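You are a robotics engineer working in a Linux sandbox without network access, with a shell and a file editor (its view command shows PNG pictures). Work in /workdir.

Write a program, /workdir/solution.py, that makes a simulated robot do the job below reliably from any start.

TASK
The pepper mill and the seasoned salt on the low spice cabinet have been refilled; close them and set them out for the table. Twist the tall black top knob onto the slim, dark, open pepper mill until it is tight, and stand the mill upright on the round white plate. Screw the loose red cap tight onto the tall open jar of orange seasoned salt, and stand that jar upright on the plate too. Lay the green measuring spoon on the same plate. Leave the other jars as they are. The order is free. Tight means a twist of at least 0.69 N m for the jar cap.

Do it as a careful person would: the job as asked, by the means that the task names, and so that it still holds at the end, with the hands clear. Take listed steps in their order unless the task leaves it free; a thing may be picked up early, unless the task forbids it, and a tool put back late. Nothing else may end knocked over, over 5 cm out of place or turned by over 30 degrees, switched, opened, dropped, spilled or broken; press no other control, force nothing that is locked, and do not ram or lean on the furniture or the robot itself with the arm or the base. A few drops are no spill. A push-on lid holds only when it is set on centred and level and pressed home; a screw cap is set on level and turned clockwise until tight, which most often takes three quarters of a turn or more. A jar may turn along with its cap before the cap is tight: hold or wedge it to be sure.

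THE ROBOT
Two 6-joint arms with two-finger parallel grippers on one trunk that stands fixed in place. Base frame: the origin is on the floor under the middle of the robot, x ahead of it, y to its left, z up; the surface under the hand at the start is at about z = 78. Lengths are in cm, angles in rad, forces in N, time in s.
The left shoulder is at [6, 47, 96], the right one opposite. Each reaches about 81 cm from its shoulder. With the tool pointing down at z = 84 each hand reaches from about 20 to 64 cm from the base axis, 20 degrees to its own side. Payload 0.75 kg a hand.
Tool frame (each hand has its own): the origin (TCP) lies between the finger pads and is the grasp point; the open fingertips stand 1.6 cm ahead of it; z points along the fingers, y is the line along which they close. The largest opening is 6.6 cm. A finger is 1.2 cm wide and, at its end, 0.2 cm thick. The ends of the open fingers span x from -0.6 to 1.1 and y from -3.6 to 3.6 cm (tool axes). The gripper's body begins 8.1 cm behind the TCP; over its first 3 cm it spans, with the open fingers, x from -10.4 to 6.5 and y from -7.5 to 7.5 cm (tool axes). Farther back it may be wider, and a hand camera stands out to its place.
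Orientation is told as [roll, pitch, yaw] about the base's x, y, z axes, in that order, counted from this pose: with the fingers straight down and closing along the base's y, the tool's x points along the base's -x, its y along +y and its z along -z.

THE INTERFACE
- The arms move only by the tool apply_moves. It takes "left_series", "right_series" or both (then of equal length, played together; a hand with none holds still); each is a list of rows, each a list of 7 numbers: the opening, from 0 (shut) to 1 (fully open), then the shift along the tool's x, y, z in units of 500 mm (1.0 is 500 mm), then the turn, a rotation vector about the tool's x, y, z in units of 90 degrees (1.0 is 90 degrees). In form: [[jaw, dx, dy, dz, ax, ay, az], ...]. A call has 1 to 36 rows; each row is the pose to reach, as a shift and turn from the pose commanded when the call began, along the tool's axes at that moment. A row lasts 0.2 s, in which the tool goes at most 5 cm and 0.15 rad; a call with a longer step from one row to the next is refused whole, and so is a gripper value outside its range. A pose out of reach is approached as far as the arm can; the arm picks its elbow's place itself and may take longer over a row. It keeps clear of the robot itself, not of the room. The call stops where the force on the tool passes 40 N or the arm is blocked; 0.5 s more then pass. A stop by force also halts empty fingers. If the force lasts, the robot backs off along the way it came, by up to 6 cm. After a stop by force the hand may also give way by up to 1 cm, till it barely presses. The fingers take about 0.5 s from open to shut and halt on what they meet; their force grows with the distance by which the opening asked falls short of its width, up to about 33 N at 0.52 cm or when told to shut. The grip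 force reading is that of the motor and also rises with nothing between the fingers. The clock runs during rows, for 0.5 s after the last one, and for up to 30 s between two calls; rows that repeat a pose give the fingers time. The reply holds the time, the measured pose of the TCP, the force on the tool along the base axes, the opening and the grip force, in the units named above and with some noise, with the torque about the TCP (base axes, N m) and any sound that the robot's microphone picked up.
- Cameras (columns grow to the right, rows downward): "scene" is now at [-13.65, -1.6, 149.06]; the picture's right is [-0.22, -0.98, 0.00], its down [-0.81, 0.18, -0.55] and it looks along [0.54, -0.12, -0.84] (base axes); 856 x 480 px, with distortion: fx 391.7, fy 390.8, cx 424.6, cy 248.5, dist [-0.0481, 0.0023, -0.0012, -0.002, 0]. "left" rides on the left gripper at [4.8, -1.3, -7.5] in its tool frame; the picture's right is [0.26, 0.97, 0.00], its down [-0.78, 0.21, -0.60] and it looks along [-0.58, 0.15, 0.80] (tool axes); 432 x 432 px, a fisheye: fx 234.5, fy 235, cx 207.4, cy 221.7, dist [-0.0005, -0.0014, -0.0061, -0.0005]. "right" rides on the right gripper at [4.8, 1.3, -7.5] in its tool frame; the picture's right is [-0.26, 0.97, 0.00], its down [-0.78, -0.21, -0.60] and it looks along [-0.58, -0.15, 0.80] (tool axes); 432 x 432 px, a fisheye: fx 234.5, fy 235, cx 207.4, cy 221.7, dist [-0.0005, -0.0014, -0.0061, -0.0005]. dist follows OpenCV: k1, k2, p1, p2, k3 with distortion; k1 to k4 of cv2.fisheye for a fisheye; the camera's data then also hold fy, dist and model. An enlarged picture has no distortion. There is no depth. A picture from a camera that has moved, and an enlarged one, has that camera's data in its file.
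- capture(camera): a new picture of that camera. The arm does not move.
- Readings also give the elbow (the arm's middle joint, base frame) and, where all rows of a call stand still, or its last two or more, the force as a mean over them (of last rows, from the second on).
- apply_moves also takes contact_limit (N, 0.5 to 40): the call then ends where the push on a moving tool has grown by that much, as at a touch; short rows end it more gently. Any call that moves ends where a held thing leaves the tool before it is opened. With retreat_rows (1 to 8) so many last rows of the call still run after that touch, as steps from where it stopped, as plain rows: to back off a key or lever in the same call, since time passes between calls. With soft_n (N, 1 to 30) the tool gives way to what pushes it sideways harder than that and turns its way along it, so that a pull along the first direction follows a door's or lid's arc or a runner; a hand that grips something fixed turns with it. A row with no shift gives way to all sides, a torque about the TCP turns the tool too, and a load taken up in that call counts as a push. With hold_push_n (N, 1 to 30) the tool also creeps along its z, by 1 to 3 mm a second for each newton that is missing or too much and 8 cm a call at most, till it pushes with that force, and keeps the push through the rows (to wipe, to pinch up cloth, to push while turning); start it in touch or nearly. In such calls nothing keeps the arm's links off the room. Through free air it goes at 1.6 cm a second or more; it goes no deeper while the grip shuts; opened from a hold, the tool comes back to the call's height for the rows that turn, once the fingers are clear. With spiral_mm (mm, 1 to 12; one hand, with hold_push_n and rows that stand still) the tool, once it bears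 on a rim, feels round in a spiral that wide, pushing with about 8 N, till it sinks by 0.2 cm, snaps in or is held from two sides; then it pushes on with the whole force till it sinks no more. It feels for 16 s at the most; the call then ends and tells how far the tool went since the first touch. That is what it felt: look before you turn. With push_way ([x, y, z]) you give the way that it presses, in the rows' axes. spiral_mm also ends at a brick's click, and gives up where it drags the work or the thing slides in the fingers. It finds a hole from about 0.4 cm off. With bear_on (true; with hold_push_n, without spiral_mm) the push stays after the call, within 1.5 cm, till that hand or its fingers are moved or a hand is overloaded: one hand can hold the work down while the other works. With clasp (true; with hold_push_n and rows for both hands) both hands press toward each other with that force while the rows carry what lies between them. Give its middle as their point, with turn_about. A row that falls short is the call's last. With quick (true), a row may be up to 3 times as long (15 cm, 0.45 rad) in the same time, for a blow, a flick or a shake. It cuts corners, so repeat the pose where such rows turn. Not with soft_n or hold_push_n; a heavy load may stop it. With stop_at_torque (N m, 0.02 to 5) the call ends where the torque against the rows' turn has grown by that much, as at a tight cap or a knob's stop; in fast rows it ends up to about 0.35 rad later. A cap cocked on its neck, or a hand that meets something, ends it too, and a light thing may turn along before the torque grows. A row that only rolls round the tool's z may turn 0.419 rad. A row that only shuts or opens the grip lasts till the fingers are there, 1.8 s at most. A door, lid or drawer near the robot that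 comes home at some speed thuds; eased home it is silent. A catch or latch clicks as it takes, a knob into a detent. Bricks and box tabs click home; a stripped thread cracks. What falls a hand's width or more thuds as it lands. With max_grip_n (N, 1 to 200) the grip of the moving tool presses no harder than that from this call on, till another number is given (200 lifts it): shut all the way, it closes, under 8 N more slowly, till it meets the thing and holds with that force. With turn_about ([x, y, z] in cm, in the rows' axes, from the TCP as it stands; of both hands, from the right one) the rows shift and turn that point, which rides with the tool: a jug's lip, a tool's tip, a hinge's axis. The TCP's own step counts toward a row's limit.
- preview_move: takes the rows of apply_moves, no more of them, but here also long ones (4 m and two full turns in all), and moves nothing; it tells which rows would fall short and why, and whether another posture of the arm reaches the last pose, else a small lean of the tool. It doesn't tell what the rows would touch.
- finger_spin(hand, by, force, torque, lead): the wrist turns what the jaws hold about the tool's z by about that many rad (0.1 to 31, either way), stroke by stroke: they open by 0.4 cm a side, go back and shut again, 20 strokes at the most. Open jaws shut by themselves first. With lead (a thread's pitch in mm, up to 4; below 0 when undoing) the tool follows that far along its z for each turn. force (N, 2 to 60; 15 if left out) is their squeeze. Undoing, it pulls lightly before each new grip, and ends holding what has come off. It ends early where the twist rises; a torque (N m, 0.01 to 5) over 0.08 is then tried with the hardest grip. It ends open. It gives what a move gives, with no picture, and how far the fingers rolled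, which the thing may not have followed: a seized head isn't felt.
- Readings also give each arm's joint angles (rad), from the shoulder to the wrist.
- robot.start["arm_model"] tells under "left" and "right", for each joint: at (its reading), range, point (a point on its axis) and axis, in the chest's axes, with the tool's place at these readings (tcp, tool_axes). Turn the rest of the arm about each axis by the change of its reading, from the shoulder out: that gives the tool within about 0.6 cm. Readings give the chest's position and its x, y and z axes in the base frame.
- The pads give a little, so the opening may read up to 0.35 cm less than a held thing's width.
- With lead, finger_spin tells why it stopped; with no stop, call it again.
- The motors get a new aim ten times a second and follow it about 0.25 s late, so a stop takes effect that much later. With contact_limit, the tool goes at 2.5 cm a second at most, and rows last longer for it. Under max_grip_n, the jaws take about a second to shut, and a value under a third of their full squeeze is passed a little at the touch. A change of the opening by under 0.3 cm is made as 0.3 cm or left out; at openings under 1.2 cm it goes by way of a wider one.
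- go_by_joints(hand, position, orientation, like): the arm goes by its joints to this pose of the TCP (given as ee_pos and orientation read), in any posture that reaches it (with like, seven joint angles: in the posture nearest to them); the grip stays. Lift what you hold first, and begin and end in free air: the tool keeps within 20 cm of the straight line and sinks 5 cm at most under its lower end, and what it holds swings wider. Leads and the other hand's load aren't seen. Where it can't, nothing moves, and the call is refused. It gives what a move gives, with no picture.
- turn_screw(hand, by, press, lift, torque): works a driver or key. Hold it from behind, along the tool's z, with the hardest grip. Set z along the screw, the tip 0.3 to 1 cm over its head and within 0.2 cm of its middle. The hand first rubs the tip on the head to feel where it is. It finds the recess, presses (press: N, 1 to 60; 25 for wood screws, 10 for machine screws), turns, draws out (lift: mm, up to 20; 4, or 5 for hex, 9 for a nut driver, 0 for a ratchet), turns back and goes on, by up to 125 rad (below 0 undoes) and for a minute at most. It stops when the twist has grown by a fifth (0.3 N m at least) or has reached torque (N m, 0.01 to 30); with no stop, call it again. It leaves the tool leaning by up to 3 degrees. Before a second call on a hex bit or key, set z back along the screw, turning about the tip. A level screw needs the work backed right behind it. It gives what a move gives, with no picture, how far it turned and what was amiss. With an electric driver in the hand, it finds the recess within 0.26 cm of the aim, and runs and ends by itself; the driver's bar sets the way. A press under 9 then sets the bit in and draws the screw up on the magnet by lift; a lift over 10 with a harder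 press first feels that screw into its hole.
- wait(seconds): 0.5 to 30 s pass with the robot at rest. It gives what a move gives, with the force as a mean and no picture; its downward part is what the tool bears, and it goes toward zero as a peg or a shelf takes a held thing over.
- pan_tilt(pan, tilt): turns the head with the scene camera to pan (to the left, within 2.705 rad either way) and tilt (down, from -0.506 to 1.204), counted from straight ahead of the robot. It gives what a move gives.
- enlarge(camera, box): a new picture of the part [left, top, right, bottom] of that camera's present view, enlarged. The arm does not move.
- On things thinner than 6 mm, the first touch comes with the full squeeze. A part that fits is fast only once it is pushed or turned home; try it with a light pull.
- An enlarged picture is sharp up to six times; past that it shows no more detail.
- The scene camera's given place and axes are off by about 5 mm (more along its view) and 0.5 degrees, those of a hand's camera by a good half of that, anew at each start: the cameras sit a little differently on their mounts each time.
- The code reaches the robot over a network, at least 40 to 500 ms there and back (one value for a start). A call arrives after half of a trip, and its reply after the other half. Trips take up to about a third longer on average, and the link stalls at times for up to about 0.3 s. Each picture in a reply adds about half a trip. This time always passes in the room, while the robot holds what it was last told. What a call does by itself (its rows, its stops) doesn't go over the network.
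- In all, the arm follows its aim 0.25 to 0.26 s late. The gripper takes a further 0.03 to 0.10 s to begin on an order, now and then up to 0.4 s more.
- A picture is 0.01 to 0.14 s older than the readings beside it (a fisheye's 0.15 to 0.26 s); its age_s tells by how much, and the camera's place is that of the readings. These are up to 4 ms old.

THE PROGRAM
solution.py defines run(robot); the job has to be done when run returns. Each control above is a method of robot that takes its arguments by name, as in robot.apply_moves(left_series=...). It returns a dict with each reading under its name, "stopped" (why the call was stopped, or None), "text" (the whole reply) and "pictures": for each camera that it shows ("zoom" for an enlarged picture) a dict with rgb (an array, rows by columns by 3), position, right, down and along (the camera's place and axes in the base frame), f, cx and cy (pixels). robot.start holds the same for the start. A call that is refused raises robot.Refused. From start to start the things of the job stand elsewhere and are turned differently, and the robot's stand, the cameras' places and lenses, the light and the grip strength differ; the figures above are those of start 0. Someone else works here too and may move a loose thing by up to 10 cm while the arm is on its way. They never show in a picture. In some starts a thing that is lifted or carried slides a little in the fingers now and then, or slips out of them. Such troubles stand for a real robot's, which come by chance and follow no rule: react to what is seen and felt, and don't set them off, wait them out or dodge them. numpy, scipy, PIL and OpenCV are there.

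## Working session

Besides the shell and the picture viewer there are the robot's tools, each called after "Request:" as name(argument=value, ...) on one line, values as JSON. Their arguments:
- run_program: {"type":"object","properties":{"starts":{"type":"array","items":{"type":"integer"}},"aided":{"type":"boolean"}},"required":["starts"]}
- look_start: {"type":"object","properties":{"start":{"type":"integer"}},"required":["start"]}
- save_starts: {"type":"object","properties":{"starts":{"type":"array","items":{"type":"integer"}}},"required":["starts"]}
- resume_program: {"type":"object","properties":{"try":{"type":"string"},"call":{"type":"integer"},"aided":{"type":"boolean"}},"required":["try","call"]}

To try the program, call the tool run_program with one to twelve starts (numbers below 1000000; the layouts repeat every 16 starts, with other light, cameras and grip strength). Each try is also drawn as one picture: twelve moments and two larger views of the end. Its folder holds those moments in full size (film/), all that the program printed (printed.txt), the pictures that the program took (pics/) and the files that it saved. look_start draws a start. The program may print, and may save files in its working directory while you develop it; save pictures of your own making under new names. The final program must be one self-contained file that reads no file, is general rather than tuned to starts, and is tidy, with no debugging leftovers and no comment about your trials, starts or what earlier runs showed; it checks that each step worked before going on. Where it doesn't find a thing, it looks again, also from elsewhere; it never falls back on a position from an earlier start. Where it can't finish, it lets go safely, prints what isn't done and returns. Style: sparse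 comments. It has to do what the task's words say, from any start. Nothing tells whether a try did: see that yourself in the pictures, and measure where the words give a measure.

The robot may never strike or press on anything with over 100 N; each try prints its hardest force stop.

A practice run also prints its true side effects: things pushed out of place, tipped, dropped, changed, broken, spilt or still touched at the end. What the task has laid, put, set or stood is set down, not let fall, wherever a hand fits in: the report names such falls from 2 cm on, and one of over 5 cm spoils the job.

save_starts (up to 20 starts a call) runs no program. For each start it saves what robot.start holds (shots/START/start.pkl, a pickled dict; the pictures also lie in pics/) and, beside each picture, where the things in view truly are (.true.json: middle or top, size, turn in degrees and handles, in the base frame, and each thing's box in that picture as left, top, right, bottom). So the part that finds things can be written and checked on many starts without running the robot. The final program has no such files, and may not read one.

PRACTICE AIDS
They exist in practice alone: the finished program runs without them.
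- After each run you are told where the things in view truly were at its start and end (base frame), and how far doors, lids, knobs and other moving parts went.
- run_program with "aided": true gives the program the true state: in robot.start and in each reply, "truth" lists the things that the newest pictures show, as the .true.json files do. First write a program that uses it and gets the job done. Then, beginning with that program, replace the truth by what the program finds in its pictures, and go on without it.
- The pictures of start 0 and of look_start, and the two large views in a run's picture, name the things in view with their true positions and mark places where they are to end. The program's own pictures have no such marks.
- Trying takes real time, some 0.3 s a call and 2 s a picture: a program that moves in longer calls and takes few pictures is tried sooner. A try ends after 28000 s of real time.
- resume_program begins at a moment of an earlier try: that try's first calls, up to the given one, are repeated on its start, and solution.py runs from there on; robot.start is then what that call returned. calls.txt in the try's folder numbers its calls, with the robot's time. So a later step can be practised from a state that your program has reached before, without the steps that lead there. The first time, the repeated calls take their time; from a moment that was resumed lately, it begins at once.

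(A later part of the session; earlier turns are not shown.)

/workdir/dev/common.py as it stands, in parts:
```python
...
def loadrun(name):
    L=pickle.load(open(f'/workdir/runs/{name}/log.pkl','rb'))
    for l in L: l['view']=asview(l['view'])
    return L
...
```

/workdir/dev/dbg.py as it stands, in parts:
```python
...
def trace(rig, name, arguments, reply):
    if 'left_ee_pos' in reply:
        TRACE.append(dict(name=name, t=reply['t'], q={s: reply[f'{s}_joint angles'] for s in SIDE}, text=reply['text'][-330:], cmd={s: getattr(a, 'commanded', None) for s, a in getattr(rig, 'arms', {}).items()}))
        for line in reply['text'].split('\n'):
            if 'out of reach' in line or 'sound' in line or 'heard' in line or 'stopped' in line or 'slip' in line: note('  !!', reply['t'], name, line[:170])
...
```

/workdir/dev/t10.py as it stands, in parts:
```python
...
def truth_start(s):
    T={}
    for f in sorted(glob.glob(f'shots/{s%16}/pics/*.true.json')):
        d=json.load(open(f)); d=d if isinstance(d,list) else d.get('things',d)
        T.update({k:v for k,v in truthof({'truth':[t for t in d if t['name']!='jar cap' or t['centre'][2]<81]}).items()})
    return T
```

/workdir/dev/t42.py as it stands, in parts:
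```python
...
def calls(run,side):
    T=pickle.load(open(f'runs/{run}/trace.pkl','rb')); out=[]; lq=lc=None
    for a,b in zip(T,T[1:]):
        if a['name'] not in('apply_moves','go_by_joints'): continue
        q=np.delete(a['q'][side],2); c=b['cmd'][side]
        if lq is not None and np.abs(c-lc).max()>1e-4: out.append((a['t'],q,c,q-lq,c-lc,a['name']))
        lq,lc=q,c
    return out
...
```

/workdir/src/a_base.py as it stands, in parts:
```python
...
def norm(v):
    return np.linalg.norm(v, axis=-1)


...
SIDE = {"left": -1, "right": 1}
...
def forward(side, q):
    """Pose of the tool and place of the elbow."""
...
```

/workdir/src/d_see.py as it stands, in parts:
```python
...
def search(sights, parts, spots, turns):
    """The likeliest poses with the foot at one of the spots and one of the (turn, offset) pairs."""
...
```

```bash
cd /workdir; cat src/c_body.py src/d_see.py; cat dev/dbg.py dev/wrap.py
```

```text
# ------------------------------------------------- the robot's body as balls

DECK_TOP, DECK_FRONT = 83.3, 18.2
FINGER_BALLS = [(0.25, 0.2, 1.2, 0.5), (0.2, 0.5, 0.1, 0.7), (0.5, 0.95, -1.4, 0.85), (-0.5, 0.95, -1.4, 0.85),
                (1.0, 1.45, -3.1, 1.1), (-1.0, 1.45, -3.1, 1.1), (1.6, 1.7, -5.1, 1.2), (-1.6, 1.7, -5.1, 1.2),
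                (0.0, 1.7, -5.1, 1.2), (1.0, 1.7, -7.0, 1.2), (-1.0, 1.7, -7.0, 1.2)]
PALM_BALLS = ([(x, y, -8.8, 1.5) for x in (-1, 1) for y in np.linspace(-6.4, 6.4, 7)]
              + [(x, y, z, 1.8) for x, z in ((-9.7, -11.1), (-7.6, -12.2)) for y in (-1.1, 1.1)]
              + [(-5.0, 0, -12.5, 1.5), (-1.2, 0, -12, 3.0), (0, 0, -15.5, 3.8), (0, 0, -19, 3.8)])
N_FINGER_BALLS = 2 * len(FINGER_BALLS)


def hand_balls(side, opening):
    """Rows of centre and radius in the tool's axes: the fingers first, the camera last."""
    fingers = [(x, s * (opening / 2 + y), z, r) for x, y, z, r in FINGER_BALLS for s in (-1, 1)]
    return np.array(fingers + PALM_BALLS + [(3.3, 1.3 * SIDE[side], -8.7, 0.7), (5.4, 1.3 * SIDE[side], -8.3, 1.3)])


def placed(pose, balls):
    return np.c_[pose[0] + balls[:, :3] @ pose[1].T, balls[:, 3]]


def rod(a, b, radii):
    return np.c_[np.linspace(a, b, len(radii)), radii]


def arm_balls(arm, q, hand):
    pose, elbow = arm.pose_at(q), forward(arm.side, q)[2]
    wrist = pose[0] - HAND * pose[1][:, 2]
    return np.vstack([placed(pose, hand), rod(wrist, elbow, [3.6, 3.6, 3.6, 3.5, 3.3, 3, 3, 3, 3.5, 4.5]),
                      rod(elbow, shoulder(arm.side), [4.5] * 6)])


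# ------------------------------------------------------------------- seeing

def ramp(x, low, high):
    return np.clip((x - low) / (high - low), 0, 1)


TOP_SAMPLES = GRID[70:430:6, 300:700:6].reshape(-1, 3)


class Sight:
    """A view with its colour classes and with what hides parts of it."""

    def __init__(self, view, balls=()):
        self.view = view
        self.rgb = cv2.GaussianBlur(view.rgb.astype(np.float32), (0, 0), 0.8)
        hue, sat, value = cv2.split(cv2.cvtColor(self.rgb + 3, cv2.COLOR_RGB2HSV))
        hue = (hue + 180) % 360 - 180
        self.depth = np.full(hue.shape, 1e3, np.float32)
        self.hide(balls)
        pixels = view.project(TOP_SAMPLES)
        top = sample(value, pixels)[self.shows(TOP_SAMPLES, pixels) & (sample(sat, pixels) < 0.3)]
        light = np.log(value / (np.percentile(top, 40) if len(top) > 40 else np.median(value)))
        self.maps = {"red": ramp(hue, -28, -18) * ramp(hue, 8, 4) * ramp(sat, 0.35, 0.55) * ramp(value, 25, 45),
                     "orange": ramp(hue, 3, 7) * ramp(hue, 30, 24) * ramp(sat, 0.33, 0.5) * ramp(value, 25, 45),
                     "green": ramp(hue, 62, 70) * ramp(hue, 130, 115) * ramp(sat, 0.3, 0.5),
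                     "dark": np.clip(-light / 0.55, 0, 3),
                     "pale": ramp(light, 0.05, 0.4) * ramp(sat, 0.3, 0.2)}

    def hide(self, balls):
        ring = np.linspace(0, 2 * np.pi, 16, endpoint=False)
        for *centre, radius in sorted(balls, key=lambda ball: -norm(ball[:3] - self.view.p)):
            away = centre - self.view.p
            if norm(away) > 1.1 * radius and away @ self.view.R[:, 2] > radius * (self.view.model != "fisheye"):
                u = unit(np.cross(away, self.view.R[:, 1]))
                edge = centre + radius * (np.outer(np.cos(ring), u) + np.outer(np.sin(ring), np.cross(unit(away), u)))
                outline = np.clip(self.view.project(edge), -3000, 3000).astype(np.int32)
                cv2.fillConvexPoly(self.depth, outline, float(norm(away) - radius / 2))

    def behind(self, balls):
        other = copy.copy(self)
        other.depth = self.depth.copy()
        other.hide(balls)
        return other

    def shows(self, points, pixels):
        eye = self.view.p
        rise = (DECK_TOP - points[..., 2]) / (eye[2] - points[..., 2] + 1e-9)
        behind_deck = (0 < rise) & (rise < 1) & (points[..., 0] + rise * (eye[0] - points[..., 0]) < DECK_FRONT + 0.5)
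        at = np.clip(pixels, 0, np.array(self.depth.shape[::-1]) - 1).astype(int)
        return self.view.inside(pixels, 4) & ~behind_deck & (self.depth[at[..., 1], at[..., 0]] > norm(points - eye))


def bare_top(view):
    """The pixels that have the colour and the even grain of the cabinet top."""
    rgb, samples = np.log(view.rgb.astype(np.float32) + 8), view.project(TOP_SAMPLES)
    tone = cv2.GaussianBlur(rgb, (0, 0), 1.5) - np.median(sample(rgb, samples), 0)
    fine = cv2.GaussianBlur(rgb.mean(2), (0, 0), 1.0) - cv2.GaussianBlur(rgb.mean(2), (0, 0), 3)
    gx, gy = cv2.Sobel(fine, -1, 1, 0), cv2.Sobel(fine, -1, 0, 1)
    a, b, c = (cv2.GaussianBlur(v, (0, 0), 3.5) for v in (gx * gx, gx * gy, gy * gy))
    weak, strong = (a + c) / 2 - np.hypot((a - c) / 2, b), (a + c) / 2 + np.hypot((a - c) / 2, b)
    usual = np.median(sample(weak, samples))
    bare = (np.ptp(tone, axis=2) < 0.22) & (tone.mean(2) < 0.55) & (weak > 0.3 * usual) & (strong < 5 * usual)
    return cv2.morphologyEx(bare.astype(np.uint8), cv2.MORPH_OPEN, np.ones((7, 7)))


class Drum:
    """A round part of a thing with the colour of its outline; rims tells which rims bound that colour."""

    def __init__(self, colour, radius, low, high, rims="solid", points=24):
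        self.colour, self.radius, self.low, self.high, self.rims, self.points = colour, radius, low, high, rims, points

    def raised(self, by):
        return Drum(self.colour, self.radius, self.low + by, self.high + by, "top")

    def outline(self, feet, R, eye):
        """For each foot: points of the outline, its direction, the way out, and which points count."""
        axis = R[:, 2]
        height = (eye - feet) @ axis
        toward = eye - feet - height[:, None] * axis
        u = unit(toward)[:, None]
        v = np.cross(axis, u)
        graze = np.arccos(np.minimum(self.radius / (norm(toward) + 1e-9), 1))[:, None]
        feet, pieces = feet[:, None], []
        count = int((self.high - self.low) / 0.45)
        for sign in (-1, 1) if count else ():
            out = (np.cos(graze)[..., None] * u + sign * np.sin(graze)[..., None] * v).repeat(count, 1)
            along = np.linspace(self.low, self.high, count + 2)[1:-1, None] * axis
            pieces.append((feet + along + self.radius * out, 0 * out + axis, out, (graze > 0.3).repeat(count, 1)))
        turn = wrap(np.arange(self.points) * 2 * np.pi / self.points + 0.1)
        out = np.cos(turn)[:, None] * u + np.sin(turn)[:, None] * v
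        facing, away = np.abs(turn) < graze - 0.15, np.abs(turn) > graze + 0.1
        for level, sign in {"none": (), "top": ((self.high, 1),)}.get(self.rims, ((self.low, -1), (self.high, 1))):
            end_seen = (sign * (height - level) > 0)[:, None]
            counts = facing if self.rims == "band" else np.where(end_seen, away, facing)
            way = np.where((counts & away)[..., None], out, sign * axis) + 0.3 * (self.rims != "band") * (out + sign * axis)
            pieces.append((feet + level * axis + self.radius * out, np.cross(axis, out), way, counts))
        return [np.concatenate(piece, 1) for piece in zip(*pieces)]

    def middle(self, feet, R, eye):
        centre = feet + R[:, 2] * (self.low + self.high) / 2
        toward = eye - centre
        return centre + self.radius * (self.rims == "band") * unit(toward - np.outer(toward @ R[:, 2], R[:, 2]))


class Flat:
    """A flat part of a thing, given by one side of its outline: x, half width, height."""

    def __init__(self, colour, side):
        self.colour = colour
        side = np.array(side, float)
        self.spine = side[len(side) // 2] * [1, 0, 1]
        along = np.gradient(side, axis=0)
        self.points, self.along = np.vstack([side, side * [1, -1, 1]]), unit(np.vstack([along, along * [1, -1, 1]]))
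        self.out = np.cross(UP, self.along) * np.repeat([1, -1], len(side))[:, None]

    def outline(self, feet, R, eye):
        points = feet[:, None] + self.points @ R.T
        return points, 0 * points + self.along @ R.T, 0 * points + self.out @ R.T, np.ones(points.shape[:2], bool)

    def middle(self, feet, R, eye):
        return feet + R @ self.spine


def outline_in(sight, part, feet, R):
    """The outline in the picture: points, pixels, outward normals, pixels to a cm, and which are in sight."""
    view = sight.view
    points, along, out, counts = part.outline(feet, R, view.p)
    pixels = view.project(points)
    tangent = view.project(points + 0.05 * along) - pixels
    normal = unit(tangent[..., ::-1] * [1, -1])
    normal *= np.sign((normal * (view.project(points + 0.05 * out) - pixels)).sum(-1))[..., None]
    scale = view.f[0] / norm(points - view.p)
    return points, pixels, normal, scale, counts & (norm(tangent) > 0.012 * scale) & sight.shows(points, pixels)


def likeness(sights, parts, feet, R, reach=0.3):
    """How well the colours along the outlines bear out the thing at each foot, from 0 to 1."""
    total, seen = np.zeros(len(feet)), np.zeros(len(feet))
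    for sight in sights:
        for part in parts:
            _, pixels, normal, scale, ok = outline_in(sight, part, feet, R)
            step = normal * (reach * scale)[..., None]
            colour = sight.maps[part.colour]
            weight = ok * np.minimum(scale / 8, 1)
            total += (weight * np.clip(sample(colour, pixels - step) - sample(colour, pixels + step), -1, 1)).sum(1)
            seen += weight.sum(1)
    return total / (seen + 10)


def search(sights, parts, spots, turns):
    """The likeliest poses with the foot at one of the spots and one of the (turn, offset) pairs."""
    found = []
    for R, offset in turns:
        feet = spots + offset
        votes, seen = np.zeros(len(feet)), np.zeros(len(feet))
        for sight in sights:
            middle = parts[0].middle(feet, R, sight.view.p)
            pixels = sight.view.project(middle)
            shown = sight.shows(middle, pixels)
            votes += shown * (sample(sight.maps[parts[0].colour], pixels) > 0.6)
            seen += shown
        feet = feet[np.argsort(-votes / (seen + 0.5))[:min(4000, ((votes > 0) & (votes > 0.25 * seen)).sum())]]
        if len(feet):
            scores = likeness(sights, parts, feet, R)
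            found.append((scores.max(), (feet[scores.argmax()], R)))
    return sorted(found, key=lambda one: -one[0])


def edges(sight, part, pose, reach):
    """Outline points with the edges found near them: point, normal, edge pixel, scale; and how many were sought."""
    points, pixels, normal, scale, ok = (a[0] for a in outline_in(sight, part, pose[0][None], pose[1]))
    points, pixels, normal, scale = points[ok], pixels[ok], normal[ok], scale[ok]
    if not len(points):
        return points, normal, pixels, scale, 0
    n = int(max(reach * scale.mean(), 2.5) * 2)
    steps = np.arange(-n - 5, n + 6) / 2
    line = pixels[:, None] + normal[:, None] * steps[:, None]
    rgb, colour = sample(sight.rgb, line), sample(sight.maps[part.colour], line)
    jump = norm(rgb[:, 6:-4] - rgb[:, 4:-6])
    drop = np.clip(colour[:, :-10] - colour[:, 10:], 0, 1)
    best = (jump * drop * np.exp(-0.5 * (2 * steps[5:-5] / n) ** 2)).argmax(1)
    rows = np.arange(len(best))
    for _ in range(3):
        near = np.clip(best[:, None] + [-1, 0, 1], 0, 2 * n)
        best = near[rows, jump[rows[:, None], near].argmax(1)]
    a, b, c = (jump[rows, np.clip(best + k, 0, 2 * n)] for k in (-1, 0, 1))
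    good = (drop[rows, best] > 0.25) & (b > 3) & (b >= a) & (b >= c) & (best > 0) & (best < 2 * n)
    at = steps[5:-5][best] + 0.25 * (a - c) / (a - 2 * b + c - 1e-6)
    return points[good], normal[good], (pixels + normal * at[:, None])[good], scale[good], len(points)


def fit(sights, parts, pose, loose, axes=np.eye(3), reach=0.6, about=0.0):
    """Refine a pose by the edges. loose: how far it may shift along and turn about the axes, pivoting
    at the height about. Gives the pose, the share of its outline found, and how much of that is in sight."""
    pivot, x = pose[0] + about * pose[1][:, 2], np.zeros(6)

    def moved(x):
        turn = rot(axes @ (x[3:] * loose[3:]))
        return pivot + axes @ (x[:3] * loose[:3]) + turn @ (pose[0] - pivot), turn @ pose[1]

    for span in (reach, reach, 0.6 * reach, 0.25, 0.15):
        now, found, sought = moved(x), [], 0
        for sight in sights:
            for part in parts:
                points, normal, edge, scale, count = edges(sight, part, now, span)
                found.append((sight.view, (points - now[0]) @ now[1], normal, edge, scale))
                sought += count

        def misfit(x):
            p, R = moved(x)
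            return np.concatenate([((view.project(p + body @ R.T) - edge) * normal).sum(1) / np.hypot(0.05 * scale, 0.5)
                                   for view, body, normal, edge, scale in found])

        for _ in range(4):
            r = misfit(x)
            J = np.stack([(misfit(x + 1e-3 * e) - r) / 1e-3 for e in np.eye(6)], 1)
            w = 0.3 / (1 + (r * 0.15 / span) ** 2)
            x = x - np.linalg.solve(J.T * w @ J + np.eye(6), J.T @ (w * r) + x)
    count = int((np.abs(misfit(x)) < 2).sum())
    return moved(x), count / (sought + 5), sought


def centre_of_rings(view, guess, radii):
    """The point near a guess, at its height, round which the picture shows the clearest rings; and how clear."""
    tones = np.log(view.rgb.astype(np.float32) + 10)
    rings = radii[:, None, None] * [heading(a) for a in np.arange(0, 360, 10) * DEG]
    square = np.stack(np.meshgrid(*[np.linspace(-1, 1, 17)] * 2, [0]), -1).reshape(-1, 3)
    for span in (0.8, 0.12):
        spots = guess + span * square
        steps = np.diff(sample(tones, view.project(spots[:, None, None] + rings)), axis=1)
        contrast = norm(np.sort(steps, axis=2)[:, :, 8:-8].mean(2))
        best = norm(contrast).argmax()
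        guess = spots[best]
    return guess, contrast[best].max()


import pickle, time
np.set_printoptions(precision=2, suppress=True, linewidth=220)
LOG = []
AIDED = []
NOTES = open('notes.txt', 'w')
def note(*a): print(*a, file=NOTES, flush=True)
def keep(tag, job, view):
    r = job.rig.readings
    LOG.append(dict(tag=tag, view=dict(view.__dict__), t=r['t'], balls=np.vstack([a.balls for a in job.arms]), tools={a.side: a.pose for a in job.arms},
                    poses={t.name: compose(t.hand.pose, t.grip) if t.hand else t.pose for t in job.world.things}, truth=r.get('truth')))
def dump(): pickle.dump(LOG, open('log.pkl', 'wb'))
NAMES = {'peppercorns jar': 'pepper mill', 'seasoned salt jar': 'salt jar', 'dinner plate': 'plate', 'teaspoon measure': 'spoon'}
def truths(job):
    if 'truth' not in job.rig.robot.start: return {}
    out = {}
    for t in job.rig.call('capture', camera='scene').get('truth', []):
        n = t['name']
        if n == 'jar cap' and t['centre'][1] > -30 + 0 * t['centre'][0]: n = {(51, 23): 'red cap', (50, 23): 'red cap', (33, 36): 'knob'}.get((int(round(10 * t['size'][0])), int(round(10 * t['size'][2]))), 'other')
        out[NAMES.get(n, n)] = t
    return out
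def truth_of(job, *things):
    T = truths(job)
    return ' | '.join(f"{t.name} {T[t.name]['centre']} yaw {T[t.name]['yaw']:.0f} tilt {T[t.name]['tilt']}" for t in things if t.name in T)
def state(arm):
    p, R = arm.pose
    return f"{arm.side} p {p} yaw {bearing(-R[:,0] + R[:,2])/DEG:.0f} F {arm.reading('force')} Tz {arm.reading('ft_torque')[2]} o {arm.reading('opening')}"
TRACE = []
def trace(rig, name, arguments, reply):
    if 'left_ee_pos' in reply:
        TRACE.append(dict(name=name, t=reply['t'], q={s: reply[f'{s}_joint angles'] for s in SIDE}, text=reply['text'][-330:], cmd={s: getattr(a, 'commanded', None) for s, a in getattr(rig, 'arms', {}).items()}))
        for line in reply['text'].split('\n'):
            if 'out of reach' in line or 'sound' in line or 'heard' in line or 'stopped' in line or 'slip' in line: note('  !!', reply['t'], name, line[:170])
def dump(): pickle.dump(LOG, open('log.pkl', 'wb')); pickle.dump(TRACE, open('trace.pkl', 'wb'))
def brief(job, top, vessel):
    T = truths(job); a, b = T.get(top.name, {}), T.get(vessel.name, {})
    return f"top {a.get('yaw')} z {a.get('centre', [0,0,0])[2]} ves {b.get('yaw')} tilt {b.get('tilt')}"
plain_run = run
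def run(robot):
    try: plain_run(robot)
    finally: dump()
```

```bash
cd /workdir; cat dev/sum.sh dev/t30.py dev/t44.py dev/t50.py dev/t51.py dev/e10.py; ls runs | tail -30; nproc
```

```text
#!/bin/bash
# one compact digest per run
for r in runs/$1_*; do echo "== $r: $(grep STEP $r/notes.txt | awk '{printf "%s-%s ", $3, $NF}')"; grep -h 'TROUBLE\|!!' $r/notes.txt | cut -c1-150 | head -${2:-8}; grep -h 'not done\|Error' $r/printed.txt; done
exec(open('dev/t20.py').read().split("if __name__")[0]); exec(open('dev/t10.py').read().split("exec(open('dev/common.py').read())")[1])
def world_for(s):
    T=truth_start(s); pl=np.array(T['plate']['centre'][:2])
    base=min(S9,key=lambda b: (b!=s)+norm(np.array(truth_start(b)['cap']['centre'][:2])-T['cap']['centre'][:2]))
    job=offline(base); W=job.world
    if base!=s:
        off=W.plate.pose[0]-[*truth_start(base)['plate']['centre'][:2],TABLE]
        for t,n in zip(W.things,('plate','salt','mill','cap','knob','spoon')):
            t.pose=(np.array([*T[n]['centre'][:2],TABLE])+off,rz(T[n]['yaw']*DEG*(n=='spoon')))
    return job
def setq(arm,q,o=None):
    arm.rig.readings[f'{arm.side}_joint angles']=np.insert(q,2,0)
    if o is not None: arm.rig.readings[f'{arm.side}_opening']=o
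def fly(job,arm,pose,tag):
    t0=time.time(); r=job.planner(arm).route(pose)
    if r is None:
        P=job.planner(arm); ends=[arm.q,arm.joints(pose)]; path=arm.between(*ends,2.0)
        print('\n  NO ROUTE',tag,*ends,P.slack(ends),'lean',np.round(max(P.lean(q) for q in path)/DEG),'slack',P.slack(path).min(),arm.pose[0],pose[0])
    elif time.time()-t0>4: print(f'  (slow route {tag} {time.time()-t0:.0f}s {len(r)})',end=' ')
    setq(arm,arm.joints(pose))
def vgrasp(job,arm,thing,pose):
    setq(arm,arm.q,opening_for(thing)); fly(job,arm,backed(pose,AWAY),'to '+thing.name); setq(arm,arm.joints(pose),2*thing.radius)
    arm.load,thing.hand,thing.grip=thing,arm,compose(invert(pose),thing.pose)
    if thing is job.world.spoon: thing.grip=compose(invert(pose),swung(thing.pose,pose))
def vrelease(job,arm,tool):
    thing=arm.load; thing.pose=compose(tool,thing.grip); arm.load=thing.hand=None
    setq(arm,arm.joints(backed(tool,AWAY)),opening_for(thing)); fly(job,arm,parked(arm.side),'park')
def vmove(self,thing,arm,pick,place):
    print(f'[{thing.name} {arm.side} p{np.arcsin(-pick[1][2,2])/DEG:.0f} -> {np.round(place[0][:2]-(self.world.plate.pose[0][:2] if place[0][2]>78.2 else 0))}{"P" if place[0][2]>78.2 else ""}]',end=' ')
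    vgrasp(self,arm,thing,pick); setq(arm,arm.joints(lifted(pick))); tool=compose(place,invert(thing.grip))
    fly(self,arm,shifted(tool,LIFT*UP),'carry'); vrelease(self,arm,tool)
def vput(self,vessel,arm,pick,aside,way):
    top=vessel.top
    print(f'[close {vessel.name} {arm.side}]',end=' ')
    vgrasp(self,arm,top,pick); setq(arm,arm.joints(lifted(pick))); fly(self,arm,aside,'carry top'); vessel.closed=True
    vrelease(self,arm,(vessel.pose[0]+(vessel.seat+top.waist+0.7)*UP,aside[1]))
def vtight(self,vessel,tw,hold,first,sweep):
    print(f'[tighten {vessel.name} {tw.side} {sweep/DEG:.0f}]',end=' ')
    vgrasp(self,tw.partner,vessel,hold); setq(tw,tw.q,opening_for(vessel.top))
    fly(self,tw,backed(over_top(vessel.pose[0]+(vessel.seat+vessel.top.waist)*UP,first),AWAY),'twister'); fly(self,tw,parked(tw.side),'twister park')
    vessel.tight=True; vrelease(self,tw.partner,hold)
Job.move=vmove; Job.put_on=vput; Job.tighten=vtight
def note(*a): pass
def play(job):
    t0=time.time(); job.rig.readings['t']=0
    for k in range(14):
        if not job.undone(): break
        try: job.do(*job.choose())
        except Trouble as e: print('TROUBLE',e,[(a,b.name) for a,b in job.undone()]); break
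    print(f'steps {k} {time.time()-t0:.0f}s',flush=True)
if sys.argv[0].endswith('t30.py'):
  for s in map(int,sys.argv[1:]):
    print(s,end=': '); play(world_for(s))
exec(open('dev/common.py').read())
L=loadrun(sys.argv[1]); t0,t1=float(sys.argv[2]),float(sys.argv[3]); ims=[]
for l in L:
    if t0<=l['t']<=t1:
        print(l['tag'],l['t'],{s:(np.round(p,1),round(bearing(R[:,2]-R[:,0])/DEG),round(np.arcsin(-R[2,2])/DEG)) for s,(p,R) in l['tools'].items()}, l['poses']['spoon'] and (l['poses']['spoon'][0],round(bearing(l['poses']['spoon'][1][:,0])/DEG)))
        im=l['view'].rgb; ims.append(cv2.resize(im,None,fx=432/im.shape[0],fy=432/im.shape[0]))
save(montage(ims,3))
exec(open('dev/t10.py').read())
def cases(runs):
    for run in runs:
        L=loadrun(run)
        for a,b in zip(L,L[1:]):
            if a['tag']!='scene' and b['tag']=='scene' and abs(a['t']-b['t'])<0.3:
                tool=a['tools'][a['tag']]
                W=World()
                for t in W.things: t.pose=a['poses'][t.name]
                held=[t for t in W.things if t.pose is not None and t.pose[0][2]>81.5]
                if not held: continue
                thing=held[0]
                notes=[l.split() for l in open(f'runs/{run}/notes.txt') if l.startswith('STEP') and float(l.split()[1])<a['t']]
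                for v in W.vessels:
                    key=v.name.split()[-1]
                    v.closed=any(n[2]=='close' and n[-1]==key for n in notes); v.tight=any(n[2]=='tighten' and n[-1]==key for n in notes)
                balls=W.balls(but=[thing])
                S=[Sight(l['view'],l['balls']).behind(balls) for l in (a,b)]
                yield run,a['t'],thing,tool,S
if __name__=='__main__' and len(sys.argv)>1 and ':' in sys.argv[1]:
    ims=[]
    for arg in sys.argv[1:]:
        run,t=arg.split(':')
        run,t,thing,tool,S=min(cases([run]),key=lambda c:abs(c[1]-float(t)))
        pose=thing.pose
        for s in S: ims.append(draw(s,thing.parts,pose,size=400,reach=0.5))
        for reach in (1.2,0.5): pose,share,n=fit(S,thing.parts,pose,SLID,tool[1],reach,0)
        print(run,t,thing.name,pose[0]-thing.pose[0],share,n)
        for s in S: ims.append(draw(s,thing.parts,pose,size=400))
    save(montage([i if i is not None else np.zeros((400,400,3)) for i in ims],4))
import os,sys; sys.argv=sys.argv[:1]+['x']+sys.argv[1:]
exec(open('dev/t50.py').read())
def measure(thing,tool,S,label):
    parts=thing.parts+([Drum('dark',1.89,1.6,6.0,'none')] if label and 'mill' in thing.name else [])
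    grip=compose(invert(tool),thing.pose)
    spoon=thing.name=='spoon'
    about=(-grip[0]+PAD)@grip[1][:,2]
    slides=np.arange(-4,4.1,0.2)
    feet=thing.pose[0]+slides[:,None]*thing.pose[1][:,0 if spoon else 2]
    sc=likeness(S,thing.parts,feet,thing.pose[1])
    slid=(sc-0.02*np.abs(slides)).argmax()
    fits=[]
    for foot in (thing.pose[0],feet[slid]):
      for loose,doubt in ((SLID,0),(PIVOTED,0.12)):
        pose=foot,thing.pose[1]
        for reach in (0.8,0.4):
            pose,share,n=fit(S,parts,pose,loose,tool[1],reach,about)
        fits.append((doubt-share+0.03*norm(pose[0]-thing.pose[0]),(pose,share)))
    pose,share=cheapest(fits)[1]
    return (pose[0]-thing.pose[0]),norm(rotvec(pose[1]@thing.pose[1].T))/DEG,share,slides[slid],sc[slid]
runs=[os.path.basename(r) for r in sorted(glob.glob('runs/02[01]_*'))]
for run,t,thing,tool,S in cases(runs):
    out=[measure(thing,tool,S,a) for a in (0,1)]
    if 'mill' in thing.name or any(norm(o[0])>0.6 or o[1]>2 or o[2]<0.55 for o in out): print(run,t,thing.name,' | '.join(f'{o[0]} {o[1]:.0f} sh {o[2]:.2f}' for o in out),f'{out[0][3]:.1f} {out[0][4]:.2f}')

SCENARIOS = [("salt jar", 3.0), ("salt jar", 12.0), ("pepper mill", 3.0), ("pepper mill", 12.0), ("red cap", 9.0), ("knob", 9.0), ("knob", 3.0), ("spoon", 14.0)]
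plain_send = Arm.send
STATE = {}
def send(self, aims):
    name, far = STATE['scenario']
    if self.load and self.load.name == name and not STATE.get('done') and self.opening == 0:
        origin = STATE.setdefault('origin', self.pose[0]) if not STATE.get('holding_only') else self.pose[0]
        for k, q in enumerate(aims):
            if norm(self.pose_at(q)[0] - origin) > far:
                if k > 2: plain_send(self, aims[:k - 2])
                p0, R0, _ = forward(self.side, self.commanded)
                part = aims[max(k - 2, 0) if k > 2 else 0:k + 3]
                rows = []
                for i, q in enumerate(part):
                    p, R, _ = forward(self.side, q)
                    rows.append([min(1, (2 * self.load.radius + 1.2) / 6.6) * (i >= 2), *(R0.T @ (p - p0) / 50), *(rotvec(R0.T @ R) / (np.pi / 2))])
                self.rig.call("apply_moves", **{f"{self.side}_series": np.round(rows, 6).tolist()})
                self.commanded = part[-1]
                STATE['done'] = True
                self.rig.call("wait", seconds=1.0)
                note('FORCED DROP', name, self.pose[0], truth_of(STATE['job'], self.load))
                print('forced drop', name, far)
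                return "the thing left the tool"
    elif not self.load and not self.partner.load:
        STATE.pop('origin', None)
    return plain_send(self, aims)
Arm.send = send
def run(robot):
    STATE['scenario'] = SCENARIOS[int(robot.start['pictures']['scene']['rgb'].astype(int).sum()) % len(SCENARIOS)]
    STATE['job'] = job = Job(robot)
    try: job.work()
    finally: dump()
020_start2
020_start3
020_start4
020_start5
020_start6
020_start8
021_start20
021_start21
021_start22
021_start23
021_start24
021_start25
021_start26
021_start27
021_start28
021_start29
021_start30
021_start31
022_start32
022_start33
022_start34
022_start35
022_start36
022_start37
022_start38
022_start39
022_start40
022_start41
022_start42
022_start47
2
```

```bash
cd /workdir; grep -l "slipped\|left the tool" runs/*/printed.txt runs/*/notes.txt 2>/dev/null | head -40; echo; grep -h "^  grip" runs/01[5-9]_*/notes.txt runs/02*/notes.txt | awk '{print}' | python3 -c "
import sys,re
for l in sys.stdin:
    m=re.search(r'change \[(.*?)\]',l)
    if m:
        v=[float(x) for x in m.group(1).split()]
        if sum(x*x for x in v)**.5>0.8: print(l[:170].rstrip())
"; echo; cat runs/022_start32/notes.txt | cut -c1-220 | tail -32
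```

```text
runs/012_start12/printed.txt
runs/017_start3/printed.txt
runs/020_start8/printed.txt
runs/022_start32/printed.txt
runs/022_start33/printed.txt
runs/022_start34/printed.txt
runs/022_start35/printed.txt
runs/022_start36/printed.txt
runs/022_start37/printed.txt
runs/022_start38/printed.txt
runs/022_start39/printed.txt
runs/022_start40/printed.txt
runs/022_start41/printed.txt
runs/022_start42/printed.txt
runs/022_start47/printed.txt
runs/015_start12/notes.txt
runs/017_start3/notes.txt
runs/020_start8/notes.txt
runs/022_start32/notes.txt
runs/022_start33/notes.txt
runs/022_start34/notes.txt
runs/022_start35/notes.txt
runs/022_start36/notes.txt
runs/022_start37/notes.txt
runs/022_start38/notes.txt
runs/022_start39/notes.txt
runs/022_start40/notes.txt
runs/022_start41/notes.txt
runs/022_start42/notes.txt
runs/022_start47/notes.txt

  grip pepper mill [ 5.85 -0.07  4.89] change [-0.15 -0.08  0.96] turn [-0.  0.  0.] 0.67 47
  grip salt jar [11.83 -0.29  3.76] change [ 1.21 -0.25  0.41] turn [ 0. -0. -0.] 0.55 71
  grip salt jar [11.78  0.06  3.75] change [1.28 0.04 0.28] turn [-0.  0.  0.] 0.45 89
  grip pepper mill [5.86 0.11 4.98] change [-0.17  0.08  0.98] turn [ 0.  0. -0.] 0.69 49
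  grip spoon [2.76 0.   0.45] change [ 1.06  0.   -0.99] turn [ 0. -0.  0.] 0.68 60
  grip salt jar [ 6.81 -0.03 11.73] change [1.19 0.03 1.78] turn [-0. -0.  0.] 0.68 89
  grip pepper mill [4.65 0.04 5.55] change [ 1.25  0.04 -0.93] turn [ 0. -0. -0.] 0.25 66
  grip pepper mill [5.93 0.12 4.72] change [-0.1   0.07  0.87] turn [ 0.  0. -0.] 0.62 48
  grip pepper mill [5.59 0.01 5.03] change [-0.7 -0.   1.1] turn [ 0.  0. -0.] 0.57 48
  grip pepper mill [4.37 0.01 7.45] change [ 0.64 -0.02  1.13] turn [ 0. -0. -0.] 0.77 97
  grip salt jar [14.92 -0.06  0.35] change [ 4.26 -0.04 -3.08] turn [ 0.   17.25 -0.  ] 0.68 64
  grip pepper mill [4.65 0.05 8.55] change [1.23 0.06 2.3 ] turn [-0.  0.  0.] 0.56 124
  grip pepper mill [6.89 0.22 2.93] change [0.47 0.25 0.61] turn [-0.  0.  0.] 0.57 96

put spoon [49.91  0.76 78.57] miss [ 0.18 -0.16  0.34] spoon [49.9, 0.1, 79.0] yaw 133 tilt 6
  -> spoon [50.0, 0.1, 79.0] yaw 134 tilt 6
  refit spoon [50.34  0.57 78.62] moved [ 0.44 -0.19  0.05] 0.79 48
STEP 790.4 stand pepper mill
grasp pepper mill right pitch 60 miss [0.11 0.24 0.06] width 3.5 pepper mill [31.6, -13.9, 84.2] yaw -65 tilt 0
  grip pepper mill [4.37 0.01 7.45] change [ 0.64 -0.02  1.13] turn [ 0. -0. -0.] 0.77 97
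put pepper mill [47.51 -2.98 78.57] miss [0.13 0.1  0.04] pepper mill [47.5, -3.4, 84.8] yaw -92 tilt 0
  -> pepper mill [47.5, -3.4, 84.8] yaw -92 tilt 0
  refit pepper mill [47.8  -2.83 78.57] moved [ 0.29  0.15 -0.  ] 0.76 50
STEP 842.0 stand salt jar
grasp salt jar left pitch 15 miss [ 0.01 -0.04  0.05] width 5.47 salt jar [31.9, 8.7, 86.4] yaw 112 tilt 0
  grip salt jar [14.92 -0.06  0.35] change [ 4.26 -0.04 -3.08] turn [ 0.   17.25 -0.  ] 0.68 64
  refit plate [51.53  0.98 78.  ] moved [0.35 0.38 0.  ] 0.10 46
  search plate [58.88 -3.99 78.  ] [-0.  0.  1.] 0.56 0.63 46 True
TROUBLE 879.5 the plate has moved
  !! 882.9 apply_moves heard: thud
  refit salt jar [51.25  5.87 80.73] moved [-0.02 -0.16 -0.  ] 0.02 50
  search salt jar [55.03  1.62 78.57] [ 0. -0.  1.] 0.24 0.23 47 True
  refit pepper mill [47.81 -2.55 78.57] moved [ 0.01  0.27 -0.  ] 0.07 50
  search pepper mill [54.51 -6.23 78.56] [-0.01  0.01  1.  ] 0.73 0.85 50 True
  refit spoon [50.3   0.6  78.67] moved [0. 0. 0.] 0.00 48
  search spoon [57.64 -3.99 78.57] [ 0. -0.  1.] 0.46 0.56 31 True
  refit salt jar [51.28  6.03 80.73] moved [0. 0. 0.] 0.00 100
  search salt jar [56.44  1.3  78.57] [-0.    0.01  1.  ] 0.17 0.13 100 False
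  search salt jar [59.48  4.89 81.59] [ 0.02 -1.   -0.01] 0.67 0.73 73 False
  search salt jar [60.25  8.78 81.24] [-0.03 -1.   -0.  ] 0.42 0.63 60 True
make way None inf from 14.0
TROUBLE 905.0 no way to go on
make way None inf from 14.0
TROUBLE 905.0 no way to go on
make way None inf from 14.0
TROUBLE 905.0 no way to go on
```

```bash
cd /workdir; cat dev/common.py dev/t10.py dev/t20.py dev/ed.py | head -120; ls runs/022_start32 runs/022_start32/film; tail -5 runs/022_start32/calls.txt | cut -c1-200
```

```text
import json,pickle,glob,sys
from PIL import Image
for f in sorted(glob.glob('/workdir/src/[a-z]_*.py')): exec(compile(open(f).read(),f,'exec'))
np.set_printoptions(precision=2,suppress=True,linewidth=200)
def loadpic(path):
    d=json.load(open(path+'.json')); d['rgb']=np.array(Image.open(path+'.png').convert('RGB')); return View(d)
def asview(d):
    v=object.__new__(View); v.__dict__.update(d); return v
def save(im,name='dev/z.png'): Image.fromarray(np.clip(im,0,255).astype('uint8')).save(name)
def loadrun(name):
    L=pickle.load(open(f'/workdir/runs/{name}/log.pkl','rb'))
    for l in L: l['view']=asview(l['view'])
    return L
def truthof(r):
    out={}
    for t in r['truth']:
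        n=t['name']
        if n=='jar cap': n={51:'cap',50:'cap',33:'knob'}.get(int(round(10*t['size'][0])),'other')
        out[{'peppercorns jar':'mill','seasoned salt jar':'salt','dinner plate':'plate','teaspoon measure':'spoon'}.get(n,n)]=t
    return out
def montage(ims,cols,scale=1):
    ims=[cv2.resize(np.clip(i,0,255).astype('uint8'),None,fx=scale,fy=scale,interpolation=cv2.INTER_AREA) for i in ims]
    ims=[i if i.ndim==3 else np.dstack([i]*3) for i in ims]
    h=max(i.shape[0] for i in ims); w=max(i.shape[1] for i in ims)
    out=np.zeros((h*((len(ims)+cols-1)//cols),w*cols,3),'uint8')
    for k,i in enumerate(ims): out[k//cols*h:k//cols*h+i.shape[0],k%cols*w:k%cols*w+i.shape[1]]=i
    return out
S9=[0,1,2,3,5,7,9,11,12,15]
exec(open('dev/common.py').read())
class FakeArm:
    def __init__(s,side,errors): s.side=side; s.errors=errors
    pose_at=Arm.pose_at
def sights_of(L):
    err=[l for l in L if l['tag']=='scene'][0]['errors']; out=[]
    for l in L:
        balls=[arm_balls(FakeArm(s,err[s]), l['q'] if l.get('side')==s else np.delete(l['r'][f'{s}_joint angles'],2), hand_balls(s,6.6)) for s in SIDE]
        S=Sight(l['view'],np.vstack(balls)); S.tag=l['tag']; out.append(S)
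    return out
def draw(S,parts,pose,pad=20,size=300,reach=0.15):
    im=S.view.rgb.copy(); P=[];E=[]
    for part in parts:
        _,px,n,sc,ok=(a[0] for a in outline_in(S,part,pose[0][None],pose[1])); P+=list(px[ok]); E+=list(edges(S,part,pose,reach)[2])
    if len(P)<5: return None
    P=np.array(P); c=(P.min(0)+P.max(0))/2; h=np.ptp(P,axis=0).max()/2*1.25+4; k=size/(2*h)
    im=im*np.where(S.depth<900,0.75,1)[...,None]+np.where(S.depth<900,25,0)[...,None]*np.array([0,0.3,1])
    im=cv2.warpAffine(im.astype('uint8'),np.array([[k,0,(h-c[0])*k],[0,k,(h-c[1])*k]]),(size,size),flags=cv2.INTER_CUBIC)
    for p in P: cv2.circle(im,tuple(np.round((p-c+h)*k).astype(int).tolist()),2,(0,255,255),-1)
    for p in E: cv2.circle(im,tuple(np.round((p-c+h)*k).astype(int).tolist()),1,(255,255,0),-1)
    return im
def truth_start(s):
    T={}
    for f in sorted(glob.glob(f'shots/{s%16}/pics/*.true.json')):
        d=json.load(open(f)); d=d if isinstance(d,list) else d.get('things',d)
        T.update({k:v for k,v in truthof({'truth':[t for t in d if t['name']!='jar cap' or t['centre'][2]<81]}).items()})
    return T
exec(open('dev/common.py').read())
import time
def note(*a): print(*a)
class FakeRobot:
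    def __init__(s):
        s.start={}
        for side in SIDE:
            s.start[f'{side}_joint angles']=np.insert(inverse(side,parked(side)),2,0); s.start[f'{side}_opening']=6.6
def offline(s):
    job=Job(FakeRobot()); W=job.world
    W.clutter,W.edge,W.back,poses=pickle.load(open(f'dev/world{s}.pkl','rb'))
    for t,p in zip(W.things,poses if isinstance(poses,list) else [poses[t.name] for t in W.things]): t.pose=p
    return job
if __name__=='__main__' and len(sys.argv)>1:
  for s in S9:
    job=offline(s); W=job.world; t0=time.time()
    for top,v in ((W.cap,W.jar),(W.knob,W.mill)):
        c,p=cheapest(job.plan_capping(a,top,v,pitch*DEG) for a in job.arms for pitch in (90,75,60,45))
        print(s,top.name,f'{c:.1f}',p and (p[0].side,round(np.arcsin(-p[1][1][2,2])/DEG)),end='; '); v.top=top
    for v in (W.mill,W.jar):
        c,p=cheapest(job.plan_tightening(v,v.pose[0],a) for a in job.arms)
        print(v.name,v.pose[0][:2],f'{c:.1f}',p and (p[0].side,round(np.arcsin(-p[1][1][2,2])/DEG),round((p[2]-p[3])/DEG)),end='; ')
    print(f'{time.time()-t0:.1f}s')
def sub(path, old, new, count=1):
    path='/workdir/src/'+path
    s=open(path).read(); assert s.count(old)==count, (path, old, s.count(old)); open(path,'w').write(s.replace(old,new))
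def between(path, start, end, new):
    path='/workdir/src/'+path
    s=open(path).read(); a=s.index(start); b=s.index(end,a+1) if end else len(s); open(path,'w').write(s[:a]+new+s[b:])
runs/022_start32:
calls.txt
film
film.png
log.pkl
notes.txt
pics
printed.txt
solution.py
trace.pkl

runs/022_start32/film:
00_0s.png
01_52s.png
02_113s.png
03_166s.png
04_257s.png
05_356s.png
06_471s.png
07_575s.png
08_669s.png
09_735s.png
10_809s.png
11_908s.png
417 900.6 s wait
418 901.1 s capture
419 905.0 s apply_moves
420 906.7 s enlarge
421 907.6 s enlarge
```

```bash
cd /workdir; cat > dev/t60.py <<'E'
exec(open('dev/common.py').read())
import re
run,t0,t1=sys.argv[1],float(sys.argv[2]),float(sys.argv[3])
for r in pickle.load(open(f'runs/{run}/trace.pkl','rb')):
    if t0<=r['t']<=t1:
        print(r['t'],r['name'],{s:np.round(forward(s,np.delete(r['q'][s],2))[0],1) for s in SIDE}, repr(r['text'][-120:]))
E
python3 dev/t60.py 022_start32 860 884 | cut -c1-260; grep -h -B3 -A3 "slipped\|left the tool" runs/020_start8/notes.txt runs/017_start3/notes.txt | cut -c1-200; python3 dev/t44.py 022_start32 860 882 | cut -c1-200
```

```text
860.8 apply_moves {'left': array([28.5, 11.2, 90.4]), 'right': array([ 19.9, -34.9, 112.8])} 'on: [-0.01, -0.01, 96.0]\nchest axes: [[1.0, 0.0, 0.0], [0.0, 1.0, 0.0], [0.0, 0.0, 1.0]]\nhead pan, tilt: [-0.002, 0.949]'
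863.0 apply_moves {'left': array([30.1,  8.4, 89.7]), 'right': array([ 19.9, -34.9, 112.8])} 'on: [-0.01, -0.01, 96.0]\nchest axes: [[1.0, 0.0, 0.0], [0.0, 1.0, 0.0], [0.0, 0.0, 1.0]]\nhead pan, tilt: [-0.002, 0.949]'
864.6 apply_moves {'left': array([30.2,  8.4, 89.6]), 'right': array([ 19.9, -34.9, 112.8])} 'on: [-0.01, -0.01, 96.0]\nchest axes: [[1.0, 0.0, 0.0], [0.0, 1.0, 0.0], [0.0, 0.0, 1.0]]\nhead pan, tilt: [-0.002, 0.949]'
866.4 apply_moves {'left': array([30.2,  8.3, 89.6]), 'right': array([ 19.9, -34.9, 112.8])} 'on: [-0.01, -0.01, 96.0]\nchest axes: [[1.0, 0.0, 0.0], [0.0, 1.0, 0.0], [0.0, 0.0, 1.0]]\nhead pan, tilt: [-0.002, 0.949]'
870.6 apply_moves {'left': array([30. ,  8.3, 94.1]), 'right': array([ 19.8, -34.9, 112.8])} 'on: [-0.01, -0.01, 96.0]\nchest axes: [[1.0, 0.0, 0.0], [0.0, 1.0, 0.0], [0.0, 0.0, 1.0]]\nhead pan, tilt: [-0.002, 0.949]'
878.0 apply_moves {'left': array([52.3,  2.1, 95.6]), 'right': array([ 19.8, -34.9, 112.8])} '.02, -0.01, 96.0]\nchest axes: [[1.0, 0.0, 0.0001], [0.0, 1.0, 0.0], [-0.0001, 0.0, 1.0]]\nhead pan, tilt: [-0.002, 0.949]'
879.5 wait {'left': array([52.3,  2.1, 95.6]), 'right': array([ 19.8, -34.9, 112.8])} '.02, -0.01, 96.0]\nchest axes: [[1.0, 0.0, 0.0001], [0.0, 1.0, 0.0], [-0.0001, 0.0, 1.0]]\nhead pan, tilt: [-0.002, 0.949]'
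882.9 apply_moves {'left': array([52.3,  2. , 95.2]), 'right': array([ 19.8, -35. , 112.8])} '-0.01, 96.0]\nchest axes: [[1.0, 0.0, 0.0], [0.0, 1.0, 0.0], [0.0, 0.0, 1.0]]\nhead pan, tilt: [-0.002, 0.949]\nheard: thud'
STEP 300.6 lay spoon
  refit spoon [ 27.31 -22.65  78.  ] moved [-0.34  0.08  0.  ] 0.81 48
grasp spoon right pitch 62 miss [0.03 0.04 0.08] width 1.04 spoon [27.5, -22.8, 78.4] yaw 13 tilt 6
  !! 319.9 apply_moves stopped in row 6 (right hand): the held thing left the tool; the commanded pose is now the measured one
TROUBLE 319.9 the spoon slipped out of the right hand
  search spoon [ 27.16 -22.9   78.  ] [-0.  0.  1.] 0.61 0.78 44
STEP 328.8 tighten salt jar
  refit salt jar [33.93 10.28 78.  ] moved [-0.01  0.29  0.  ] 0.58 48
--
  refit spoon [ 29.43 -30.3   78.  ] moved [-0.31 -0.86  0.  ] 0.72 48
STEP 153.8 lay spoon
grasp spoon right pitch 62 miss [0.05 0.11 0.25] width 1.2 spoon [30.1, -30.2, 78.5] yaw 167 tilt 16
TROUBLE 169.8 the spoon slipped out of the right hand
  search spoon [ 25.75 -13.98  78.  ] [0. 0. 1.] 0.14 0.17 96
  search spoon [ 21.02 -14.16  78.  ] [ 0. -0.  1.] 0.15 0.14 79
  search spoon [ 25.75 -13.98  78.  ] [0. 0. 1.] 0.14 0.17 96
  search spoon [ 21.02 -14.16  78.  ] [ 0. -0.  1.] 0.15 0.14 79
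  !! 212.8 apply_moves heard: thud, thud, thud
  !! 212.8 apply_moves stopped in row 9 (right hand): the held thing left the tool; the commanded pose is now the measured one
TROUBLE 212.8 the right arm was stopped: stopped in row 9 (right hand): the held thing left the tool; the commanded pose is now the measured one
STEP 308.0 close salt jar
grasp red cap left pitch 90 miss [ 0.   -0.03  0.02] width 4.9 red cap [28.0, 12.0, 79.2] yaw -90 tilt 0
  grip red cap [-0.03 -0.02  2.  ] change [-0.03 -0.02 -0.02] turn [ 0. -0.  0.] 0.74 28
left 879.5 {'left': (array([53.6,  3.8, 95.3]), -45, 14), 'right': (array([ 19.7, -34. , 113. ]), 0, 89)} (array([50.3 ,  0.6 , 78.67]), 134)
scene 879.5 {'left': (array([53.6,  3.8, 95.3]), -45, 14), 'right': (array([ 19.7, -34. , 113. ]), 0, 89)} (array([50.3 ,  0.6 , 78.67]), 134)
```

View /workdir/dev/z.png

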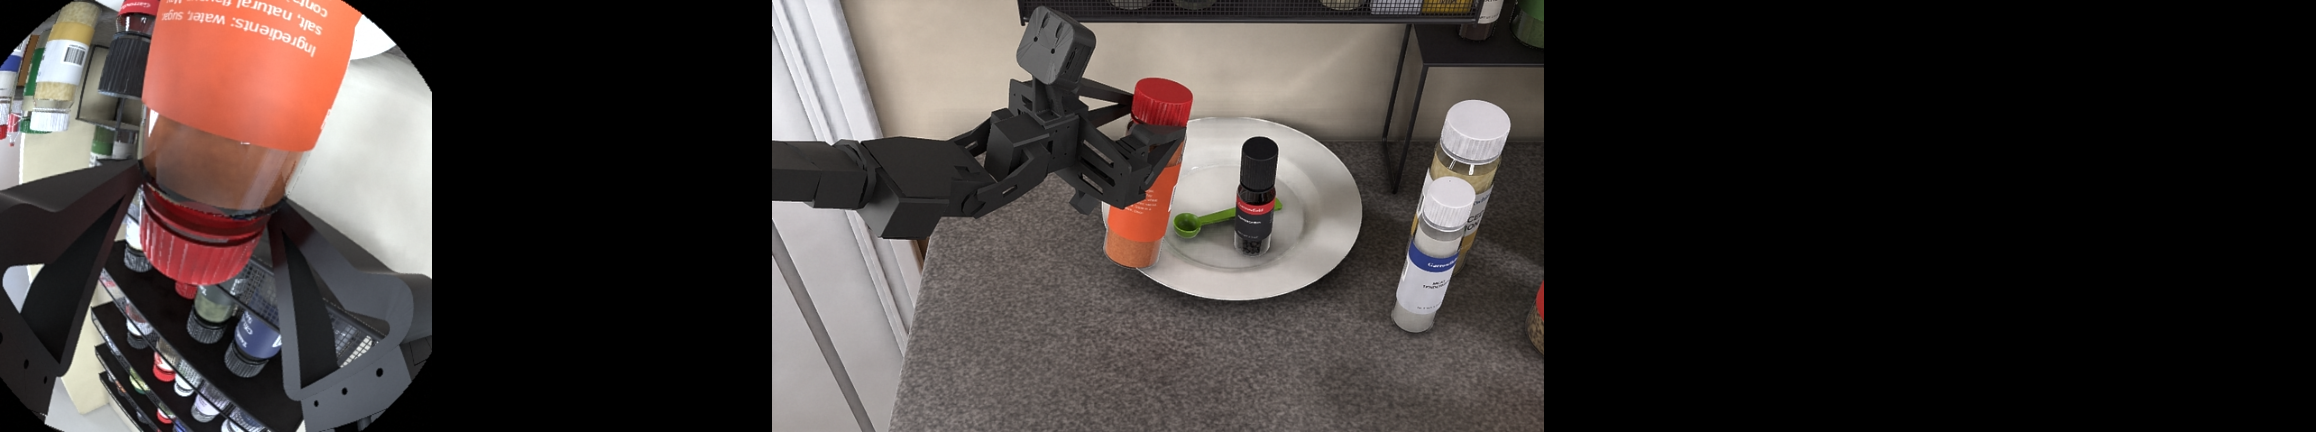

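```bash
cd /workdir; cat > dev/t61.py <<'E'
exec(open('dev/t10.py').read())
import os
N={'plate':'plate','salt':'salt jar','mill':'pepper mill','cap':'red cap','knob':'knob','spoon':'spoon'}
for r in sorted(glob.glob('runs/02[012]_*')):
    run=os.path.basename(r); s=int(run.split('start')[1]); T=truth_start(s)
    L=loadrun(run)
    l=next(l for l in L if all(p is not None for p in l['poses'].values()))
    d={k:l['poses'][n][0][:2]-T[k]['centre'][:2] for k,n in N.items() if k in T}
    m=np.median(list(d.values()),0)
    print(run,l['t'],m,{k:np.round(v-m,1) for k,v in d.items() if norm(v-m)>1.0})
E
python3 dev/t61.py
```

```text
020_start1 145.2 [-0.5   0.29] {}
020_start10 124.1 [ 0.66 -0.27] {}
020_start11 130.6 [ 0.2  -0.44] {}
020_start12 125.9 [-0.06  0.4 ] {}
020_start13 137.1 [-0.52  0.52] {}
020_start14 128.5 [ 0.2 -0.2] {}
020_start2 124.5 [0.34 0.22] {}
020_start3 122.0 [-0.6  -0.21] {}
020_start4 130.4 [ 0.18 -0.38] {}
020_start5 153.1 [ 0.18 -0.03] {}
020_start6 151.6 [-0.23 -0.16] {}
020_start8 130.7 [-0.2   0.05] {}
021_start20 135.2 [ 0.26 -0.35] {}
021_start21 128.9 [0.3  0.11] {}
021_start22 140.6 [-0.16 -0.11] {}
021_start23 136.0 [0.19 0.36] {}
021_start24 129.9 [-0.11 -0.12] {}
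021_start25 132.6 [-0.05  0.13] {}
021_start26 137.7 [ 0.74 -0.26] {}
021_start27 139.4 [ 0.2  -0.43] {}
021_start28 124.5 [0.1  0.45] {}
021_start29 141.7 [-0.34  0.69] {}
021_start30 133.5 [ 0.28 -0.29] {}
021_start31 158.9 [0.31 0.61] {'mill': array([ 0.4, 14.4])}
022_start32 163.4 [0.14 0.32] {}
022_start33 128.4 [-0.45  0.3 ] {}
022_start34 148.2 [0.32 0.27] {}
022_start35 126.9 [-0.61 -0.3 ] {}
022_start36 139.1 [ 0.29 -0.27] {}
022_start37 121.1 [0.23 0.13] {}
022_start38 150.2 [-0.16 -0.11] {}
022_start39 131.7 [0.24 0.41] {}
022_start40 138.7 [-0.13  0.04] {}
022_start41 137.3 [-0.02  0.14] {'salt': array([2.1, 0.3])}
022_start42 127.5 [ 0.69 -0.25] {}
022_start47 151.9 [0.25 0.59] {}
```

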